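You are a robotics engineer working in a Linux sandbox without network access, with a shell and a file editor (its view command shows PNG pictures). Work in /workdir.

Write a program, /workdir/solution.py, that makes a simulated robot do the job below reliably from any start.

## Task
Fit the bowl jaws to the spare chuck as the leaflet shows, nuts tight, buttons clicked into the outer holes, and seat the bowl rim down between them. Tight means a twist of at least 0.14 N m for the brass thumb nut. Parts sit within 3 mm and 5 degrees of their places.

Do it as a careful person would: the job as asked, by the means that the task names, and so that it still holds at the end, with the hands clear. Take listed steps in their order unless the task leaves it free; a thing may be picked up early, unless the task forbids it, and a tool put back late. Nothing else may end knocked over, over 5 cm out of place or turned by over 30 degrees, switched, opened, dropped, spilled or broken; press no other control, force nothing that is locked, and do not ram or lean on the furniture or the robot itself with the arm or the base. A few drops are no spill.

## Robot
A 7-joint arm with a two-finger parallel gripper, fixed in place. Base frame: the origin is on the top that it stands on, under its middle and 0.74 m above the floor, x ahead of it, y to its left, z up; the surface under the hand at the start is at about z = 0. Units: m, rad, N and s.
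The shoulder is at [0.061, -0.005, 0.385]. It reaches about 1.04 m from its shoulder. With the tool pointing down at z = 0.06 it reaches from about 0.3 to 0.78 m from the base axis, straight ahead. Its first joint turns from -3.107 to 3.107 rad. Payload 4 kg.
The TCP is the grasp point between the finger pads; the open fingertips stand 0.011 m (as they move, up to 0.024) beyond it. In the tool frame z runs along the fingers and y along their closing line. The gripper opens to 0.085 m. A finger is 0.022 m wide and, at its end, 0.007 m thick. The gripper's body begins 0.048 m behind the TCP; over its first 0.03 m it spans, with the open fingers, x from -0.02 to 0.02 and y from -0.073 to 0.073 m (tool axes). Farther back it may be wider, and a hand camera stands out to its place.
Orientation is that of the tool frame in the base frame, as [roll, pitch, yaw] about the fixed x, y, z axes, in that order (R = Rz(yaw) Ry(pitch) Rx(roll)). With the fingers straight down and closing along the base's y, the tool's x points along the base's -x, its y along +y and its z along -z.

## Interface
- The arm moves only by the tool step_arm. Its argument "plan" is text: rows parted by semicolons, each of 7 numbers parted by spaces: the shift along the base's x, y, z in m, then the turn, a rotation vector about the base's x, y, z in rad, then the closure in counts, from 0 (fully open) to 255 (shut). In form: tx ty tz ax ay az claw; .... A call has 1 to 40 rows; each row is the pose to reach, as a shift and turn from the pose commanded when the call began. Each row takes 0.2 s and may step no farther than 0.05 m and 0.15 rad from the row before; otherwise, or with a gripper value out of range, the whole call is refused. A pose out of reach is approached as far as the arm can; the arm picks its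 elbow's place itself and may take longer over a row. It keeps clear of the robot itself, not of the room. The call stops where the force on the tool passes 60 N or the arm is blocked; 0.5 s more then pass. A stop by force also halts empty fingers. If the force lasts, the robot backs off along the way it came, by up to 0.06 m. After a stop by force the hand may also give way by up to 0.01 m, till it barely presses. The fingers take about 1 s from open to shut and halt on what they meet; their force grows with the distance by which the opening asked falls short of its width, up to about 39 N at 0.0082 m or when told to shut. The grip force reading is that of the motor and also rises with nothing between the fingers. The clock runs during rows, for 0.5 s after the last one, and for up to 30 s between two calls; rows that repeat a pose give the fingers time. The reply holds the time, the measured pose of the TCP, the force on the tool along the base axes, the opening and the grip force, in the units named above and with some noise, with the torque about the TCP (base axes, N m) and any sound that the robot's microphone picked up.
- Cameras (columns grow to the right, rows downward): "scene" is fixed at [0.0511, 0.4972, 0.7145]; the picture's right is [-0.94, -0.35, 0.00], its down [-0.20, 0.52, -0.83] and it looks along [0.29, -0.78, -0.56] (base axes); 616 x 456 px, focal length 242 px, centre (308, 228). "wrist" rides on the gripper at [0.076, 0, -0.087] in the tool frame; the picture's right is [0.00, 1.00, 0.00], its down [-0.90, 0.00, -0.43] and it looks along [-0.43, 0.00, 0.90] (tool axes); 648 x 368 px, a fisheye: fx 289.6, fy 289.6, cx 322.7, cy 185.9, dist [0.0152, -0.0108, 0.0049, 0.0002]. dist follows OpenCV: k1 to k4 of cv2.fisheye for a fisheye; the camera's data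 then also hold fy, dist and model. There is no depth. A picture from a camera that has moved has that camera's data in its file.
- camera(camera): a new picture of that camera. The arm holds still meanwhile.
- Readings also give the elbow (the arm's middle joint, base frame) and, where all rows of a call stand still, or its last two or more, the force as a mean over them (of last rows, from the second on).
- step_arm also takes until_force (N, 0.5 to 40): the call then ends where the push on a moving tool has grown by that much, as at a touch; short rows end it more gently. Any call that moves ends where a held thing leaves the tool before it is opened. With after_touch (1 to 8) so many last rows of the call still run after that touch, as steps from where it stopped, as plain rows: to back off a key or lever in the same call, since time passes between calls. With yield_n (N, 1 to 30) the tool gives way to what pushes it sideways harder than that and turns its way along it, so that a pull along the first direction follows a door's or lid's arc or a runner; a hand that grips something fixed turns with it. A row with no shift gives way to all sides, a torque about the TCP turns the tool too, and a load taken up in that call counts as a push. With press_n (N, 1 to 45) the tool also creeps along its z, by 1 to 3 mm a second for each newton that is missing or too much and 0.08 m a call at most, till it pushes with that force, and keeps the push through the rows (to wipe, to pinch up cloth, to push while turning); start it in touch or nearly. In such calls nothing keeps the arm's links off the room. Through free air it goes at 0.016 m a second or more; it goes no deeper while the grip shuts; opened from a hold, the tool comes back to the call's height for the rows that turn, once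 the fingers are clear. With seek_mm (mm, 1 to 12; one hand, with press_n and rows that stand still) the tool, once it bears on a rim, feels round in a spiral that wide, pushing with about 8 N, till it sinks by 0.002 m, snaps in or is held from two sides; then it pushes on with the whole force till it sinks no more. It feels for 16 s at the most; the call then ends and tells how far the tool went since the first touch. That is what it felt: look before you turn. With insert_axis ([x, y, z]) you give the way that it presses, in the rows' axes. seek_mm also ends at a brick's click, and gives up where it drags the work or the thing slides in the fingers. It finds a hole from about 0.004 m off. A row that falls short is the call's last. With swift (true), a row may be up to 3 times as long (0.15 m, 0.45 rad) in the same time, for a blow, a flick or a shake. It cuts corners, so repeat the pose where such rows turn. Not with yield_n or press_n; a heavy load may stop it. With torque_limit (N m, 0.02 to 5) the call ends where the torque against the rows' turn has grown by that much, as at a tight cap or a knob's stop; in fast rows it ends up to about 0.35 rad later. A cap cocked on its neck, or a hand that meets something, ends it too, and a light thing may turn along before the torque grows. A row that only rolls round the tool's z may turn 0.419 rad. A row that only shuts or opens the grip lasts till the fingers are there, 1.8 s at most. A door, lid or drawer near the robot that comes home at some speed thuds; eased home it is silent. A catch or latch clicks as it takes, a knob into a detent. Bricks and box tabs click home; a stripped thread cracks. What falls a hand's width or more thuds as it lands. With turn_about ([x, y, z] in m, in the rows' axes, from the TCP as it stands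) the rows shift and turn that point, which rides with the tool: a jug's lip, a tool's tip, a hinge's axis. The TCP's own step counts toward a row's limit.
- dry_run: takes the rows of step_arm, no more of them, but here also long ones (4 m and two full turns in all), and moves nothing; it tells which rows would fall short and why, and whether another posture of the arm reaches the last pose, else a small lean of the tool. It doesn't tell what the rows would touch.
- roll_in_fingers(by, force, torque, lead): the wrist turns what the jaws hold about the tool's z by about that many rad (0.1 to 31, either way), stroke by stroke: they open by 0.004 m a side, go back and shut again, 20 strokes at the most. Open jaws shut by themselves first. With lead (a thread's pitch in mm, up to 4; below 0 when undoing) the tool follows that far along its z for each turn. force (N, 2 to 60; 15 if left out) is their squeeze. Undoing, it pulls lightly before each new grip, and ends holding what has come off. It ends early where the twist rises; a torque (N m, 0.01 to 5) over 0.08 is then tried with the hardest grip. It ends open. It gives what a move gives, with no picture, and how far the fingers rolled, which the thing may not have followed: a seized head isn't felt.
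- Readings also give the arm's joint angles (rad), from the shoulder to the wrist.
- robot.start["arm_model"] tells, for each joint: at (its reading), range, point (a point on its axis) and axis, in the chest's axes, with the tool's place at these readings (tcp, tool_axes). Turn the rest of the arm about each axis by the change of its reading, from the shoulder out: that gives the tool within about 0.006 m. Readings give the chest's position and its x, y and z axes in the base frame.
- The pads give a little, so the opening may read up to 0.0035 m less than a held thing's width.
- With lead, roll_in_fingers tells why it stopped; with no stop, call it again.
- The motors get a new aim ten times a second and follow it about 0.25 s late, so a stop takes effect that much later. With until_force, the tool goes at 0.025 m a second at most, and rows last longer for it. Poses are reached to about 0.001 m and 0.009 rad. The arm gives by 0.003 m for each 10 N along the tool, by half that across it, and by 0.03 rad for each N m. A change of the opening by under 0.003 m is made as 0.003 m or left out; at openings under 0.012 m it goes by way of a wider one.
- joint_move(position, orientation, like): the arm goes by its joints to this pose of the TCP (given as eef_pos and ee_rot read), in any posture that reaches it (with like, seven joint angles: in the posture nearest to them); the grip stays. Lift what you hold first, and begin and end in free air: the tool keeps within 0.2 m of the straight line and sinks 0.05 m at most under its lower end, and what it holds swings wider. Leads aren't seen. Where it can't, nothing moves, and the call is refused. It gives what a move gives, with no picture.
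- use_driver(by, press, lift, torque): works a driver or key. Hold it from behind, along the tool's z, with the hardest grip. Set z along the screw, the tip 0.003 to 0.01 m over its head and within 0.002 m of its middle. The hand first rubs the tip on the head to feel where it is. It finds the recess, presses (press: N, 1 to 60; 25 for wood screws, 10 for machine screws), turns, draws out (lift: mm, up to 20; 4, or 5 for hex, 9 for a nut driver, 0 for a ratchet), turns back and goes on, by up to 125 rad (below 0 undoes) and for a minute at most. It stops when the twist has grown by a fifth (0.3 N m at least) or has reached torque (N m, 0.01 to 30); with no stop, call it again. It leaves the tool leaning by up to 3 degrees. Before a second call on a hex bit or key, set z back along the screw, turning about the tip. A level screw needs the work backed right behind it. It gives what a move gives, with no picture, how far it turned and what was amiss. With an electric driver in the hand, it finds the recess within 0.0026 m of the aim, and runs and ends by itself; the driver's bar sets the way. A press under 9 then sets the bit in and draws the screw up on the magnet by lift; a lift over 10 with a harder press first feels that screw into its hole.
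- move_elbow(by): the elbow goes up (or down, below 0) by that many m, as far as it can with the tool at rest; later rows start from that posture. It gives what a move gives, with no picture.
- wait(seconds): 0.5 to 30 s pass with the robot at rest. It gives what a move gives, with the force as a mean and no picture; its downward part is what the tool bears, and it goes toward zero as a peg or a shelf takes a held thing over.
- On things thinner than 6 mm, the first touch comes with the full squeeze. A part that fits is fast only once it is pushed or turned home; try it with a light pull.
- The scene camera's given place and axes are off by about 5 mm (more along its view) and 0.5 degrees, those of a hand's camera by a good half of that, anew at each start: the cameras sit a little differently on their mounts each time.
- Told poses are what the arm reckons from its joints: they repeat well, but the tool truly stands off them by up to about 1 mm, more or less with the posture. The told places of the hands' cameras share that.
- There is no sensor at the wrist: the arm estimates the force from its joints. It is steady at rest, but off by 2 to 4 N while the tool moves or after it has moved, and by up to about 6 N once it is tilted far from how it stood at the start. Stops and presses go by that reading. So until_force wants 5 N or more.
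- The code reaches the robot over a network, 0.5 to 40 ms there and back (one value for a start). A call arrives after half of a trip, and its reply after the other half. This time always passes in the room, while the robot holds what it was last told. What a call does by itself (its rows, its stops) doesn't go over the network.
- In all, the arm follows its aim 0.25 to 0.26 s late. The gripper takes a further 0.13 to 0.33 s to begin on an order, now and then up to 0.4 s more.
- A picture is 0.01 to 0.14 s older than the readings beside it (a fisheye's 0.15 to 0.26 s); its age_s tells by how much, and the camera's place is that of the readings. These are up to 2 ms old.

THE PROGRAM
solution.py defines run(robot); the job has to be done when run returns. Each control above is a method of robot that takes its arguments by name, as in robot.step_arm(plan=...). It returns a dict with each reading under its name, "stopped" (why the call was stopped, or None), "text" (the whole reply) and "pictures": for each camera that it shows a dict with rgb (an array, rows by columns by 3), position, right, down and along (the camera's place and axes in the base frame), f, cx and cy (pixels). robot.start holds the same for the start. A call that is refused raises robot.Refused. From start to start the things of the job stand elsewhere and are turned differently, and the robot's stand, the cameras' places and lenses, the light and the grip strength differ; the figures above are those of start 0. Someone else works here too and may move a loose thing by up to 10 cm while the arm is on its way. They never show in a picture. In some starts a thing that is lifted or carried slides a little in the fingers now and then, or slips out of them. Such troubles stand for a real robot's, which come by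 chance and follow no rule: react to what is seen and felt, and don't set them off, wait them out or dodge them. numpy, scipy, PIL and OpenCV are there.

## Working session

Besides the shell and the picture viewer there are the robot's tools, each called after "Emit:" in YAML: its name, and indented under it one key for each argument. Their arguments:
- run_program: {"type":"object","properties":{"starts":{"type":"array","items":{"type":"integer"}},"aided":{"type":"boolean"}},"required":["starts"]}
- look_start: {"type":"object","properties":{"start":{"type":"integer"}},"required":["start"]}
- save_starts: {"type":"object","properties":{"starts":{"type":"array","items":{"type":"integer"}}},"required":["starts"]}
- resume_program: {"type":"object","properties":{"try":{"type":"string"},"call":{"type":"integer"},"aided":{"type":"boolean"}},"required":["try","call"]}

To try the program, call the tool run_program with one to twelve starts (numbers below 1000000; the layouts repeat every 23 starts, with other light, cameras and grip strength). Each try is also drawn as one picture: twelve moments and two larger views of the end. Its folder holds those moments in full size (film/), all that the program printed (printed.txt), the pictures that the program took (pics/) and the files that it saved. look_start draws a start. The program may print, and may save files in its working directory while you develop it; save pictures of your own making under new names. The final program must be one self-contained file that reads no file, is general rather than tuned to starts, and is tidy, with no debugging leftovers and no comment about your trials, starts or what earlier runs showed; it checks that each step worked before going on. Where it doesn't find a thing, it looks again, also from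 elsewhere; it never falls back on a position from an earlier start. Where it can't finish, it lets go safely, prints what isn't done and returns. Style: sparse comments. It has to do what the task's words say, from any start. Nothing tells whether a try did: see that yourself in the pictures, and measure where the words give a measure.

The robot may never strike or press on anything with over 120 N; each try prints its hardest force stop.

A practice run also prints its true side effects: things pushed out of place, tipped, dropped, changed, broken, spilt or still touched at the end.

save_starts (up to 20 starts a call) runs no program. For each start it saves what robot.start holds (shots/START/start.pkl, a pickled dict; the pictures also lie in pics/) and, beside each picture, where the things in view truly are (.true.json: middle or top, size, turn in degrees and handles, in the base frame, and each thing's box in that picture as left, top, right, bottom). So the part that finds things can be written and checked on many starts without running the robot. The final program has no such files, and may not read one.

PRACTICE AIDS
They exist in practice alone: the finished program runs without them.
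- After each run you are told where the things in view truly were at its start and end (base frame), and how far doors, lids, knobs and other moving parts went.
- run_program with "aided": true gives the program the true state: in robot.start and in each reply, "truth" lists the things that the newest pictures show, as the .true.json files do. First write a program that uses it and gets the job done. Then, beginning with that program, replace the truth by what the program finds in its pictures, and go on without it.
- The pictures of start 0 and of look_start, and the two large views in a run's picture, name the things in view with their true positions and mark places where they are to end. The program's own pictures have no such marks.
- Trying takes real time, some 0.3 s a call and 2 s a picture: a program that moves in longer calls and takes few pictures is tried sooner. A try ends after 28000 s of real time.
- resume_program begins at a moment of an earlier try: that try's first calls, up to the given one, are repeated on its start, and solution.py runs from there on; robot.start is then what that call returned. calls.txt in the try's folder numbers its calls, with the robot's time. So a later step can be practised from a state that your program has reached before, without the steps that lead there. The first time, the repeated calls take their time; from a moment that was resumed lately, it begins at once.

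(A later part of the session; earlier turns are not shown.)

```bash
cd /workdir/dev; ls; wc -l src/*; cat build.sh; cat notes.sh; cat lg.sh
```

```text
G0.pkl
arm0.py
ba.py
base.py
build.sh
devwrap.py
ed.py
ex1.py
ex10.py
ex11.py
ex12.py
ex2.py
ex3.py
ex4.py
ex5.py
ex6.py
ex7.py
ex8.py
ex9.py
exlib.py
expick.py
lg.sh
lib.py
n1.py
n10.py
n11.py
n12.py
n2.py
n3.py
n4.py
n5.py
n6.py
n7.py
n8.py
n9.py
notes.sh
plates.pkl
q.py
rooms.pkl
s1.py
s2.py
s3.py
s4.py
s5.py
src
src_022
survey.py
t1.py
t2.py
t3.py
t4.py
t5.py
t6.py
t7.py
t8.py
tools.py
  127 src/a_geom.py
  152 src/b_arm.py
  219 src/c_view.py
  156 src/d_shapes.py
  192 src/e_find.py
   95 src/f_room.py
  210 src/g_plan.py
  230 src/h_hand.py
  301 src/i_job.py
 1682 total
#!/bin/bash
# build.sh [experiment.py] : dev build with the spy wrapper; build.sh final : the clean program
cd /workdir/dev
if [ "$1" = final ]; then cat src/*.py > ../solution.py; else cat src/*.py $@ devwrap.py > ../solution.py; fi
cat src/*.py > lib.py
python3 -m py_compile ../solution.py
#!/bin/bash
# notes.sh RUN : the notes of a try with the numbers of their calls
awk '/^[0-9]+ /{n=$1} /^##/{ $1=""; print n ":" $0 }' /workdir/runs/$1*/log.txt | cut -c1-${2:-170}
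#!/bin/bash
# lg.sh RUN FROM TO : short log lines
awk -v a=$2 -v b=$3 '/^[0-9]+ /{n=$1} n>=a && n<=b' /workdir/runs/$1*/log.txt | sed -E "s/joint angles[^|]*//g; s/grip_force[^|]*//; s/mean force[^|]*//; s/moment[^|]*//; s/time_s[^|]*//; s/'like.*//; s/'orientation.*//; s/contact_force/F/; s/eef_pos/p/; s/finger_gap/g/; s/; the commanded pose.*//; s/0\.00000/0/g; s/(\.[0-9]{4})[0-9]+/\1/g; s/\| *//g" | awk '/^ +->/{printf "%s\n",$0; next} /^[0-9]+ camera|^##/{print; next} {printf "%s",$0}' | grep -v -E '^[0-9]+ wait' | sed -E 's/ +/ /g' | cut -c1-${4:-230}
```

```bash
cd /workdir/dev; cat src/a_geom.py src/b_arm.py src/c_view.py src/d_shapes.py
```

```text
"""Fits four jaw plates, four thumb nuts, eight buttons and a bowl to the spare chuck."""
import contextlib
import copy
import functools
import itertools
import math

import cv2
import numpy as np
from scipy.ndimage import gaussian_filter1d
from scipy.spatial import ConvexHull
from scipy.spatial.transform import Rotation

X, Y, Z = np.eye(3)
MM = 0.001
DEG = math.pi / 180

# The parts, in metres. A plate's origin is the chuck's axis in its top face, y along its slide.
BOARD_Z = 0.018
FACE_Z, SLIDE_Z, STUD_Z = 0.0723, 0.080, 0.102
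STUD_R, PIN_R, INNER_R, OUTER_R = 0.033, 0.050, 0.052, 0.065
PLATE_T, PLATE_IN, PLATE_OUT, HOLE_R = 0.010, 0.0182, 0.0767, 0.0036
PLATE_MID = np.array([0, (PLATE_IN + PLATE_OUT) / 2, 0])
DECK_Z = SLIDE_Z + PLATE_T
NUT_R, NUT_H, HEAD_H, BOSS_R, BORE_R = 0.010, 0.014, 0.0105, 0.0065, 0.0038
BUTTON_R, BUTTON_H, CROWN_R, CROWN_H, STEM_R, STEM_H = 0.008, 0.016, 0.00605, 0.004, 0.0027, 0.009
BOWL_R, BOWL_H, FOOT_R, FOOT_H = 0.0558, 0.056, 0.0216, 0.010
JAW_BOARD, BUTTON_BOARD = (0.135, 0.130), (0.105, 0.130)

FULL_GAP, FINGER = 0.085, 0.022


class Failed(Exception):
    """The job cannot go on."""


class Setback(Exception):
    """A step went wrong and may be tried again."""


def unit(v):
    v = np.asarray(v, float)
    return v / np.maximum(np.linalg.norm(v, axis=-1, keepdims=True), 1e-12)


def norm(v):
    return float(np.linalg.norm(v))


def cross(a, b):
    a, b = np.asarray(a, float), np.asarray(b, float)
    return a[..., [1, 2, 0]] * b[..., [2, 0, 1]] - a[..., [2, 0, 1]] * b[..., [1, 2, 0]]


def turn(v):
    return cv2.Rodrigues(np.array(v, float))[0]


def turn_of(R):
    return Rotation.from_matrix(R).as_rotvec()


def squared(M):
    u, _, vt = np.linalg.svd(M)
    return u @ vt


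def yawed(a):
    return turn(a * Z)


def heading(v):
    return math.atan2(v[1], v[0])


def toward(a):
    return np.array([math.cos(a), math.sin(a), 0.0])


def wrap(a, period=2 * math.pi):
    return (a + period / 2) % period - period / 2


def at_height(p, z):
    return np.array([p[0], p[1], z])


def apart(p, q):
    return math.hypot(p[0] - q[0], p[1] - q[1])


def hand_axes(side, lean=0.0):
    """Tool axes with the camera on the heading `side` and the fingers swung that way by `lean`."""
    return yawed(side) @ turn(-lean * Y) @ np.diag([1.0, -1.0, -1.0])


def tip_length(gap):
    """How far the fingertips stand beyond the TCP at this opening."""
    return math.sqrt(0.0575 ** 2 - (gap / 2 - 0.0055) ** 2) - 0.033


class Pose:
    def __init__(self, p, R=None):
        self.p = np.array(p, float)
        self.R = np.eye(3) if R is None else np.array(R, float)

    def __call__(self, points):
        return np.asarray(points, float) @ self.R.T + self.p

    def __matmul__(self, other):
        return Pose(self(other.p), self.R @ other.R)

    def inv(self):
        return Pose(-self.R.T @ self.p, self.R.T)

    def shifted(self, d):
        return Pose(self.p + d, self.R)

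    def blend(self, other, s):
        return Pose(self.p + s * (other.p - self.p), turn(s * turn_of(other.R @ self.R.T)) @ self.R)

    @property
    def tilt(self):
        return math.acos(np.clip(self.R[2, 2], -1, 1))


NOMINAL_MOUNT = Pose([0.0762, 0, -0.087], squared(np.array([[0, 1, 0], [-0.9026, 0, -0.4304], [-0.4304, 0, 0.9026]]).T))


class Kinematics:
    def __init__(self, start):
        model = start['arm_model']
        chest = Pose(start['chest position'], np.array(start['chest axes']).T)
        self.rest = np.array(model['at'])
        self.low, self.high = np.array(model['range']).T
        self.points = chest(model['point'])
        self.axes = unit(model['axis']) @ chest.R.T
        self.tool = chest @ Pose(model['tcp'], squared(np.array(model['tool_axes']).T))
        self.shoulder = at_height(self.points[0], self.points[1][2])
        self.upper = norm(self.points[3] - self.points[1])
        self.fore = norm(self.points[5] - self.points[3])
        self.hand = norm(self.tool.p - self.points[5])

    def forward(self, q):
        R, t = np.eye(3), np.zeros(3)
        points, axes = [], []
        for point, axis, angle in zip(self.points, self.axes, q - self.rest):
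            points.append(R @ point + t)
            axes.append(R @ axis)
            R = R @ turn(axis * angle)
            t = points[-1] - R @ point
        return Pose(t, R) @ self.tool, np.array(points), np.array(axes)

    def azimuth(self, p):
        return heading(p - self.shoulder)

    def span(self, pose):
        return norm(pose.p - pose.R[:, 2] * self.hand - self.shoulder)

    def in_span(self, pose):
        return 0.256 < self.span(pose) < self.upper + self.fore - 0.008

    def solve(self, pose, q):
        """Joint angles for this pose near q, with the third joint kept."""
        q, free = q.copy(), [0, 1, 3, 4, 5, 6]
        for _ in range(25):
            now, points, axes = self.forward(q)
            miss = np.r_[pose.p - now.p, 0.3 * turn_of(pose.R @ now.R.T)]
            if norm(miss) < 3e-4:
                q[6] = wrap(q[6])
                return q
            J = np.c_[cross(axes, now.p - points), 0.3 * axes].T[:, free]
            step = np.linalg.solve(J.T @ J + 1e-5 * np.eye(6), J.T @ miss)
            q[free] += step * min(1.0, 0.5 / np.abs(step).max())
        return None

    def posture(self, pose):
        """An elbow-up posture with room in every joint, or None."""
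        if not self.in_span(pose):
            return None
        wrist = pose.p - pose.R[:, 2] * self.hand - self.shoulder
        a, b, d = self.upper, self.fore, norm(wrist)
        bend = math.pi - math.acos((a * a + b * b - d * d) / (2 * a * b))
        lift = math.acos(wrist[2] / d) - math.acos((a * a + d * d - b * b) / (2 * a * d))
        swing = heading(wrist)
        pitch = math.pi - math.asin(np.clip(pose.R[:, 2] @ toward(swing), -1, 1))
        seed = np.array([swing, lift, 0, bend, 0, pitch - lift - bend, wrap(heading(pose.R[:, 0]) - swing)])
        for swivel in (0, 0.3, -0.3, 0.6, -0.6):
            seed[2] = swivel
            q = self.solve(pose, seed)
            room = np.array([0.1, 0.1, 0.1, 0.02, 0.1, 0.05, 0.12])
            if q is not None and np.all(q > self.low + room) and np.all(q < self.high - room):
                return q
        return None


class Arm:
    """Moves the robot, and keeps its readings and the pose that it was last sent to."""

    def __init__(self, robot):
        self.robot = robot
        self.kin = Kinematics(robot.start)
        self.mount = NOMINAL_MOUNT
        self.claw = 0
        self.read(robot.start)

    def read(self, reply, aim=None):
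        self.reply = reply
        self.pose = Pose(reply['eef_pos'], Rotation.from_euler('xyz', reply['ee_rot']).as_matrix())
        self.q = np.array(reply['joint angles'], float)
        self.gap = reply['finger_gap']
        self.force = np.array(reply['contact_force'], float)
        self.stopped = reply['stopped']
        self.text = reply['text']
        self.aim = aim if aim is not None and not self.stopped else self.pose
        if norm(self.aim.p - self.pose.p) > 2 * MM + 0.8 * MM * norm(self.force):
            self.aim = self.pose

    def send(self, poses, **options):
        rows = (np.r_[p.p - self.aim.p, turn_of(p.R @ self.aim.R.T)] for p in poses)
        plan = '; '.join(' '.join('%.5f' % v for v in row) + ' %d' % self.claw for row in rows)
        self.read(self.robot.step_arm(plan=plan, **options), None if 'press_n' in options else poses[-1])

    def path(self, goals, step):
        poses, last = [], self.aim
        for goal in goals:
            n = max(1, math.ceil(max(norm(goal.p - last.p) / step, norm(turn_of(goal.R @ last.R.T)) / 0.12)))
            poses += [last.blend(goal, (i + 1) / n) for i in range(n)]
            last = goal
        return poses

    def move(self, *goals, step=0.03, rest=1, **options):
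        """Straight lines through the goals. Tells whether the arm got there unstopped."""
        poses = self.path(goals, step) + [goals[-1]] * rest
        for i in range(0, len(poses), 40):
            self.send(poses[i:i + 40], **options)
            if self.stopped:
                return False
        return True

    def shift(self, d, **options):
        return self.move(self.aim.shifted(d), **options)

    def settle(self, goal):
        """Makes up for a miss that is larger than the joints' smallest steps."""
        for _ in range(2):
            miss = goal.p - self.pose.p
            if norm(miss) > 0.75 * MM and not self.stopped:
                self.shift(0.7 * miss)

    def swing(self, goal, q=None, halvings=2):
        """A move by the joints, which also sets the elbow upright. Tells whether the robot took it."""
        q = self.kin.posture(goal) if q is None else q
        rpy = Rotation.from_matrix(goal.R).as_euler('xyz')
        try:
            self.read(self.robot.joint_move(position=goal.p.tolist(), orientation=rpy.tolist(), like=q.tolist()), goal)
            return True
        except self.robot.Refused:
            half = (self.q + q) / 2
            if not halvings or not self.swing(self.kin.forward(half)[0], half, halvings - 1):
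                return False
            return bool(self.stopped) or self.swing(goal, q, halvings - 1)

    def grip(self, gap):
        self.claw = int(np.clip(round(255 * (1 - gap / FULL_GAP)), 0, 255))
        self.send([self.aim] * 3)

    def screw(self, by, torque):
        """Screws down what is between the fingers, which end open. Tells whether the torque was reached."""
        self.read(self.robot.roll_in_fingers(by=by, lead=1.0, torque=torque))
        self.claw = round(255 * (1 - self.gap / FULL_GAP))
        return 'twist' in (self.stopped or '')

    def pause(self, seconds=0.5):
        self.read(self.robot.wait(seconds=seconds), self.aim)

    def look(self):
        picture = self.robot.camera(camera='wrist')['pictures']['wrist']
        return View(picture, self.pose, self.mount, self.gap)


LIGHTER, DARKER = 1, -1


class View:
    """A wrist picture, placed by the tool's pose and the camera's true mount."""

    def __init__(self, picture, tool, mount, gap):
        self.rgb = np.ascontiguousarray(picture['rgb'][..., :3], np.uint8)
        self.light = ((self.rgb / 255.0) ** 2.2).astype(np.float32)
        self.f = picture['f']
        self.centre = np.array([picture['cx'], picture['cy']])
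        self.k = picture['dist']
        self.size = np.array(self.rgb.shape[1::-1])
        self.tool, self.eye, self.gap = tool, tool @ mount, gap
        self.clear = self.unhidden()

    def unhidden(self):
        """The pixels that show the room: neither the fingers nor the lens's rim."""
        hidden = np.zeros(self.rgb.shape[:2], np.uint8)
        h, t = self.gap / 2, tip_length(self.gap)
        pad = [(h, t), (h + 0.008, t), (h + 0.014, t - 0.02), (h + 0.014, t - 0.04), (h, t - 0.04)]
        links = [(h + 0.004, t - 0.04), (h + 0.03, t - 0.037), (max(h + 0.036, 0.055), t - 0.06),
                 (0.07, -0.085), (0.004, -0.085), (0.004, -0.07)]
        for side in (-1, 1):
            for width, outline in ((0.0115, pad), (0.02, links)):
                corners = [[x, side * y, z] for x in (-width, 0, width) for y, z in outline]
                cv2.fillConvexPoly(hidden, cv2.convexHull(self.project(self.tool(corners)).round().astype(np.int32)), 1)
        hidden = cv2.dilate(hidden, np.ones((5, 5), np.uint8))
        v, u = np.indices(hidden.shape)
        clear = (hidden == 0) & (np.hypot(u - self.centre[0], v - self.centre[1]) < 1.08 * self.f)
        clear[:3] = clear[-22:] = clear[:, :3] = clear[:, -3:] = False
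        return clear

    def blank(self, corners):
        """Leaves out what lies within the outline of these corners."""
        corners = np.vstack([np.linspace(a, b, 8) for a, b in itertools.combinations(corners, 2)])
        corners = corners[unit(corners - self.eye.p) @ self.eye.R[:, 2] > 0.1]
        if len(corners) > 2:
            mask = np.zeros(self.clear.shape, np.uint8)
            cv2.fillConvexPoly(mask, cv2.convexHull(self.project(corners).round().astype(np.int32)), 1)
            self.clear &= mask == 0

    def stretch(self, angle):
        a = angle * angle
        return 1 + a * (self.k[0] + a * (self.k[1] + a * (self.k[2] + a * self.k[3])))

    def project(self, points):
        q = (np.asarray(points, float) - self.eye.p) @ self.eye.R
        r = np.maximum(np.hypot(q[..., 0], q[..., 1]), 1e-12)
        angle = np.minimum(np.arctan2(r, q[..., 2]), 1.6)
        return self.centre + q[..., :2] * (self.f * angle * self.stretch(angle) / r)[..., None]

    def rays(self, uv):
        xy = (np.asarray(uv, float) - self.centre) / self.f
        r = np.maximum(np.linalg.norm(xy, axis=-1, keepdims=True), 1e-12)
        angle = r
        for _ in range(5):
            angle = r / self.stretch(angle)
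        return np.concatenate([xy * np.sin(angle) / r, np.cos(angle)], -1) @ self.eye.R.T

    def on_level(self, uv, z):
        d = self.rays(uv)
        return self.eye.p + d * ((z - self.eye.p[2]) / np.minimum(d[..., 2:], -1e-3))

    def sees(self, uv):
        at = np.clip(np.round(uv).astype(int), 0, self.size - 1)
        return self.clear[at[..., 1], at[..., 0]]

    def sample(self, image, uv):
        uv = uv.astype(np.float32)
        return cv2.remap(image, uv[..., 0], uv[..., 1], cv2.INTER_LINEAR, borderMode=cv2.BORDER_REPLICATE)

    def edges(self, points, outward, along, polarity, reach):
        """The picture's edge next to each model point: its place, normal and strength.

        Polarity tells how the outside differs: LIGHTER, DARKER or, if 0, in any way."""
        uv = self.project(points)
        tangent = unit(self.project(points + 1e-4 * along) - uv)
        normal = tangent[:, ::-1] * [-1, 1]
        normal *= np.where(np.sum((self.project(points + 1e-4 * outward) - uv) * normal, 1) < 0, -1, 1)[:, None]
        s = np.arange(-reach - 3, reach + 3.01, 0.25)
        across = uv[:, None] + normal[:, None] * s[:, None]
        profile = sum(self.sample(self.light, across + k * tangent[:, None]) for k in (-0.8, 0, 0.8)) / 3
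        slope = gaussian_filter1d(profile, 2.5, axis=1, order=1, mode='nearest') * 4
        level = gaussian_filter1d(profile.mean(2), 8, axis=1, mode='nearest')
        change = np.where(polarity[:, None] == 0, np.linalg.norm(slope, axis=2) / 1.7, polarity[:, None] * slope.mean(2))
        strength = change / np.sqrt(level + 0.01) * 115
        peak = (change >= np.roll(change, 1, 1)) & (change > np.roll(change, -1, 1)) & (np.abs(s) <= reach)
        score = np.where(peak, strength * np.exp(-0.5 * (s / reach) ** 2), 0)
        row, i = np.arange(len(uv)), np.clip(score.argmax(1), 1, len(s) - 2)
        a, b, c = change[row, i - 1], change[row, i], change[row, i + 1]
        offset = s[i] + 0.25 * np.clip(0.5 * (a - c) / np.minimum(a - 2 * b + c, -1e-9), -1, 1)
        weight = np.where(score[row, i] > 2.0, np.minimum(strength[row, i] / 12, 1), 0)
        return offset, normal, weight, self.sees(uv) & self.sees(uv + normal * offset[:, None])


class Plan:
    """Views redrawn as seen from straight above, true to scale at one height."""

    def __init__(self, views, centre, half, cell, z):
        self.cell, n = cell, int(2 * half / cell)
        self.corner = at_height(centre, z) - [half, half, 0]
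        self.places = self.corner + np.dstack([*np.indices((n, n))[::-1], np.zeros((n, n))]) * cell
        total, count = np.zeros((n, n, 3), np.float32), np.zeros((n, n), np.float32)
        for view in views:
            uv = view.project(self.places)
            seen = view.sees(uv)
            total += np.log(view.sample(view.light, uv) + 0.004) * seen[..., None]
            count += seen
        self.seen = count > 0
        log = total / np.maximum(count, 1)[..., None]
        self.shade, self.red, self.yellow = log.mean(2), log[..., 0] - log[..., 1], log[..., 1] - log[..., 2]

    def peaks(self, score, floor, spacing, most):
        """The cells of the best local maxima."""
        k = 2 * int(spacing / self.cell) + 1
        j, i = np.nonzero((score >= cv2.dilate(score, np.ones((k, k), np.uint8))) & (score > floor))
        return [(j[n], i[n]) for n in np.argsort(-score[j, i])[:most]]

    def mean(self, image, region):
        """The image's mean over the seen part of a sliding region, and the share seen."""
        kernel = (region / region.sum()).astype(np.float32)
        share = cv2.filter2D(self.seen.astype(np.float32), -1, kernel, borderType=cv2.BORDER_CONSTANT)
        total = cv2.filter2D((image * self.seen).astype(np.float32), -1, kernel, borderType=cv2.BORDER_CONSTANT)
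        return total / np.maximum(share, 0.02), share

    def search(self, image, regions, half, angles, grain, floor, most, share=0.75):
        """Poses at which the image is higher in the first of two regions than in the second."""
        g = np.arange(-int(half / self.cell), int(half / self.cell) + 1) * self.cell
        x, y = np.meshgrid(g, g)
        best, best_angle = np.zeros_like(self.shade), np.zeros_like(self.shade)
        for a in angles:
            pair = regions(x * math.cos(a) + y * math.sin(a), y * math.cos(a) - x * math.sin(a))
            (high, seen), (low, seen_too) = (self.mean(image, region) for region in pair)
            scatter = sum(self.mean(image ** 2, region)[0] for region in pair) - high ** 2 - low ** 2
            score = (high - low) / np.sqrt(np.abs(scatter) + grain ** 2) * (seen > share) * (seen_too > share / 2)
            best_angle[score > best] = a
            best = np.maximum(best, score)
        return [Pose(self.places[c], yawed(best_angle[c])) for c in self.peaks(best, floor, 0.6 * half, most)]


def ring(centre, radius, n, polarity, arc=(0, 2 * math.pi)):
    """Model points of a level circle: place, outward normal, tangent and polarity in each row."""
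    a = arc[0] + (np.arange(n) + 0.5) / n * (arc[1] - arc[0])
    out = np.stack([np.cos(a), np.sin(a), 0 * a], 1)
    return np.c_[centre + radius * out, out, cross(Z, out), np.full(n, polarity)]


def stroke(a, b, n, polarity, outward=None):
    """Model points of a straight edge; by default its outside is on the right."""
    a, b = np.array(a, float), np.array(b, float)
    along = unit(b - a)
    outward = cross(along, Z) if outward is None else outward
    places = a + 1.5 * MM * along + np.linspace(0, 1, n)[:, None] * (b - a - 3 * MM * along)
    return np.c_[places, np.tile(np.r_[outward, along, polarity], (n, 1))]


def placed(shape, pose, eye):
    """The model points of a shape that stands at this pose."""
    rows = shape(pose.inv()(eye))
    return np.c_[pose(rows[:, :3]), rows[:, 3:6] @ pose.R.T, rows[:, 6:9] @ pose.R.T, rows[:, 9]]


def facing(rows, eye):
    return np.sum((eye - rows[:, :3]) * rows[:, 3:6], 1) > 0


def outline(rows, eye, height):
    """The silhouette of a prism whose top edge is given."""
    rows = rows.copy()
    rows[facing(rows, eye), 2] -= height
    return rows


class Fit:
    """Lays a shape's edges onto one or more views.

    `loose` gives the spread allowed to the shape's shift and turn in the frame `axes` (0 holds it).
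    With `mount` the camera's place on the hand is fitted too."""

    def __init__(self, views, shape, pose, loose, reaches=(6, 4, 2.5, 1.5, 1.5), axes=None, mount=None):
        self.pose, self.mount = pose, mount
        axes = np.eye(3) if axes is None else axes
        spread = np.r_[loose, [0.006] * 3 + [0.008] * 3 if mount else [0] * 6]
        free = spread > 0
        total = np.zeros(free.sum())
        for reach in reaches:
            found = [self.observe(view, shape, reach, axes) for view in views]
            J, offset, weight = (np.concatenate(x) for x in zip(*found))
            J, prior = J[:, free], (0.5 / spread[free]) ** 2
            step = np.zeros(free.sum())
            for scale in reach * np.array([1, 0.7, 0.5, 0.35, 0.25, 0.25, 0.25]):
                w = weight / (1 + ((J @ step - offset) / max(scale, 0.35)) ** 2) ** 2
                step = np.linalg.solve(J.T @ (J * w[:, None]) + np.diag(prior), J.T @ (w * offset) - prior * total)
            total += step
            full = np.zeros(12)
            full[free] = step
            self.pose = Pose(self.pose.p + axes @ full[:3], turn(axes @ full[3:6]) @ self.pose.R)
            if mount:
                self.mount = self.mount @ Pose(full[6:9], turn(full[9:]))
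                for view in views:
                    view.eye = view.tool @ self.mount
        self.count = len(offset)
        self.match = float(np.sum((np.abs(J @ step - offset) < 0.7) & (weight > 0))) / max(self.count, 1)

    def observe(self, view, shape, reach, axes):
        rows = placed(shape, self.pose, view.eye.p)
        points = rows[:, :3]
        offset, normal, weight, seen = view.edges(points, rows[:, 3:6], rows[:, 6:9], rows[:, 9], reach)
        uv = view.project(points)
        slope = np.stack([np.sum((view.project(points + 1e-5 * e) - uv) * normal, 1) / 1e-5 for e in np.eye(3)], 1)
        J = np.c_[slope @ axes, cross(points - self.pose.p, slope) @ axes,
                  -slope @ view.eye.R, -cross(points - view.eye.p, slope) @ view.eye.R]
        return J[seen], offset[seen], weight[seen]

    def holds(self, match, count):
        return self.match >= match and self.count >= count


CIRCLE = ring(0, 1, 48, 0)[:, :3]
HOLES = np.array([STUD_R * Y, PIN_R * Y] + [r * toward(math.pi / 2 + s * math.pi / 8)
                                            for r in (INNER_R, OUTER_R) for s in (-1, 1)])
PLATE_CORNERS = np.array([[-0.0533, 0.0552, 0], [-0.0163, PLATE_IN, 0], [0.0163, PLATE_IN, 0], [0.0533, 0.0552, 0]])
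PLATE_EDGE = np.vstack([stroke(a, b, n, 0) for a, b, n in zip(PLATE_CORNERS, PLATE_CORNERS[1:], (24, 16, 24))]
                       + [ring(0, PLATE_OUT, 50, 0, (48 * DEG, 132 * DEG))])
PLATE_HOLES = np.vstack([ring(hole, HOLE_R, 20, LIGHTER) for hole in HOLES])
SLIDE_CORNERS = np.array([[-0.011, 0.018, SLIDE_Z], [0.011, 0.018, SLIDE_Z], [0.011, 0.058, SLIDE_Z],
                          [-0.011, 0.058, SLIDE_Z]])
SLIDE_EDGES = [np.vstack([stroke(c[i], c[(i + 1) % 4], (12, 24)[i % 2], LIGHTER) for i in range(4)])
               for c in (SLIDE_CORNERS @ yawed(k * math.pi / 2).T for k in range(4))]
BOWL_PROFILE = np.array([(BOWL_R, -BOWL_H), (BOWL_R, -0.050), (0.0542, -0.042), (0.0511, -0.033), (0.0449, -0.024),
                         (0.0365, -0.016), (FOOT_R, -FOOT_H)])
# The leaflet's origin is the middle of its lower edge; y points to its back.
SHEET = np.array([[-0.21, 0, 0.006], [0.21, 0, 0.006], [0.21, 0.149, 0.265], [-0.21, 0.149, 0.265]])


def polygon(corners, n, polarity):
    return np.vstack([stroke(a, b, n, polarity) for a, b in zip(corners, np.roll(corners, -1, 0))])


def rectangle(half, z):
    return np.array([[-1, -1, 0], [1, -1, 0], [1, 1, 0], [-1, 1, 0]]) * [*half, 0] + z * Z


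def board_shape(half):
    edges = polygon(rectangle(half, BOARD_Z), 30, DARKER)
    return lambda eye: edges


def leaflet_shape(eye):
    return np.vstack([stroke(SHEET[i], SHEET[(i + 1) % 4], 30, DARKER) for i in (3, 0, 1)])


def plate_shape(eye):
    return np.vstack([PLATE_HOLES, PLATE_EDGE[~facing(PLATE_EDGE, eye)]])


def deck_shape(eye):
    """What stays to be seen of a plate on the chuck."""
    return np.vstack([PLATE_HOLES[40:], PLATE_EDGE[64:][~facing(PLATE_EDGE[64:], eye)]])


def chuck_shape(eye, slides=range(4)):
    parts = [outline(SLIDE_EDGES[k], eye, SLIDE_Z - FACE_Z) for k in slides]
    return np.vstack([ring(FACE_Z * Z, 0.0119, 40, LIGHTER)] + parts)


def turned_outline(profile, eye, n):
    """The silhouette of a convex turned body with these (radius, height) rings."""
    points = np.vstack([r * CIRCLE + z * Z for r, z in profile])
    ahead = unit(points.mean(0) - eye)
    u = unit(cross(ahead, X + 0.3 * Y))
    flat = (points - eye) @ np.c_[u, cross(ahead, u)] / ((points - eye) @ ahead)[:, None]
    hull = cv2.convexHull(flat.astype(np.float32), returnPoints=False)[:, 0]
    hull = np.r_[hull, hull[0]]
    run = np.r_[0, np.cumsum(np.linalg.norm(np.diff(flat[hull], axis=0), axis=1))]
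    at = np.arange(n) / n * run[-1]
    places = np.stack([np.interp(at, run, points[hull, k]) for k in range(3)], 1)
    along = unit(np.roll(places, -1, 0) - np.roll(places, 1, 0))
    outward = unit(cross(along, places - eye))
    outward *= np.sign(np.sum(outward * (places - points.mean(0)), 1))[:, None]
    return np.c_[places, outward, along, np.zeros(n)]


def knob_shape(head, stub, bore, eye):
    """The edges of a turned head with a stub under it, from any side."""
    radius, face = head[0] if eye[2] > 0 else head[-1]
    rim = ring(face * Z, radius, 26, 0)
    rows = [turned_outline(head, eye, 60), rim[facing(rim, eye)]]
    if bore and abs(unit(eye)[2]) > 0.3:
        rows.append(ring((0 if eye[2] > 0 else stub[1]) * Z, bore, 20, 0))
    if unit(eye)[2] < 0.35:
        radius, under = head[-1]
        edge = turned_outline([(stub[0], under), stub], eye, 30)
        ray = eye - edge[:, :3]
        crossing = edge[:, :3] + ray * np.maximum((under - edge[:, 2:3]) / ray[:, 2:], 0)
        rows.append(edge[(ray[:, 2] < 0) | (np.linalg.norm(crossing[:, :2], axis=1) > radius)])
    return np.vstack(rows)


def bowl_shape(eye):
    return np.vstack([ring(0, FOOT_R, 40, 0), turned_outline(BOWL_PROFILE, eye, 90)])


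def turned_hull(profile, n=8):
    return np.vstack([ring(z * Z, r / math.cos(math.pi / n), n, 0)[:, :3] for r, z in profile])


def round_holds(radius):
    return [(np.zeros(3), a * DEG, 2 * radius) for a in range(0, 360, 15)]


class Kind:
    """A kind of part as it lies in one way. Its origin is in its top, `heights` above the surface.

    `holds` are the (middle, heading, width) of the ways to pinch it, `depths` how far down the fingers may go."""

    def __init__(self, name, count, shape, hull, heights, holds, depths, play):
        self.name, self.count, self.shape, self.hull, self.heights = name, count, shape, hull, heights
        self.holds, self.depths, self.play = holds, np.array(depths) * MM, play
        self.middle, self.height = holds[0][0], heights[0]
        self.centre = self.middle - self.height / 2 * Z
        self.radius = max(apart(p, self.middle) for p in hull)
        self.upright, self.lies, self.headings, self.tumbles = self, [self], [0], []

    def topple(self, height, centre, holds, tumbles):
        """Adds the lie that is a quarter turn farther from upright.

        `tumbles` are the (heading, extent) of the sides over which it can be turned back."""
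        pose = Pose(-centre * Z, turn(-len(self.lies) * math.pi / 2 * Y)) @ Pose(-self.centre)
        lie = Kind(self.name, self.count, functools.partial(placed, self.shape, pose), pose(self.hull), [height],
                   holds, [height / MM - 1.5, height / MM - 3.5], self.play)
        lie.upright, lie.centre, lie.tumbles = self, -centre * Z, tumbles
        lie.headings = np.arange(0, 360, 20 if len(self.lies) == 1 else 360) * DEG
        self.lies.append(lie)


def knob(name, count, head, stub, bore, heights, width, depths):
    """A nut or a button: upright, on its side, and upside down."""
    radius, length, middle = width / 2, -stub[1], -head[-1][1] / 2
    hull = turned_hull([(radius, 0), head[-1], stub])
    kind = Kind(name, count, functools.partial(knob_shape, head, stub, bore), hull, heights, round_holds(radius),
                depths, 0.0115)
    kind.centre = -middle * Z
    holds = [(np.zeros(3), a, width) for a in (0, math.pi)]
    holds += [((length / 2 - middle) * X, a, length) for a in (-math.pi / 2, math.pi / 2)]
    kind.topple(width, radius, holds, [(0, length - middle - 2 * MM)])
    kind.topple(length, length - middle, kind.holds, [(a, radius + 2 * MM) for _, a, _ in kind.holds])
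    return kind


PLATE_RIM = np.vstack([PLATE_CORNERS, PLATE_EDGE[[12, 52, 68, 78, 89, 99, 109], :3], PLATE_MID])
PLATE = Kind('jaw plate', 4, plate_shape, np.vstack([PLATE_RIM, PLATE_RIM - PLATE_T * Z]), [PLATE_T],
             [(PLATE_MID, a, PLATE_OUT - PLATE_IN) for a in (0, math.pi)], (8.5, 7, 5.5, 4.5), 0.010)
NUT = knob('thumb nut', 4, [(NUT_R, 0), (NUT_R, -HEAD_H)], (BOSS_R, -NUT_H), BORE_R, [NUT_H], 0.0208, (11, 9, 6))
BUTTON = knob('button', 8, [(CROWN_R, 0), (BUTTON_R, -CROWN_H), (BUTTON_R, -BUTTON_H)], (STEM_R, -BUTTON_H - STEM_H), 0,
              [BUTTON_H, BUTTON_H + STEM_H], 2 * BUTTON_R, (12.5, 10))
BOWL = Kind('bowl', 1, bowl_shape, turned_hull([*BOWL_PROFILE[::2], (FOOT_R, 0)], 12), [BOWL_H],
            round_holds(FOOT_R), (9, 7), 0.016)
BOWL.centre = -0.04 * Z
KINDS = (PLATE, NUT, BUTTON, BOWL)


class Part:
    def __init__(self, kind, pose):
        self.kind, self.pose = kind, pose
        self.middle, self.centre = pose(kind.middle), pose(kind.centre)
        self.solid = solid(pose(kind.hull))


def solid(points):
    """The planes that bound these points."""
    return np.unique(ConvexHull(points).equations.round(6), axis=0)
```

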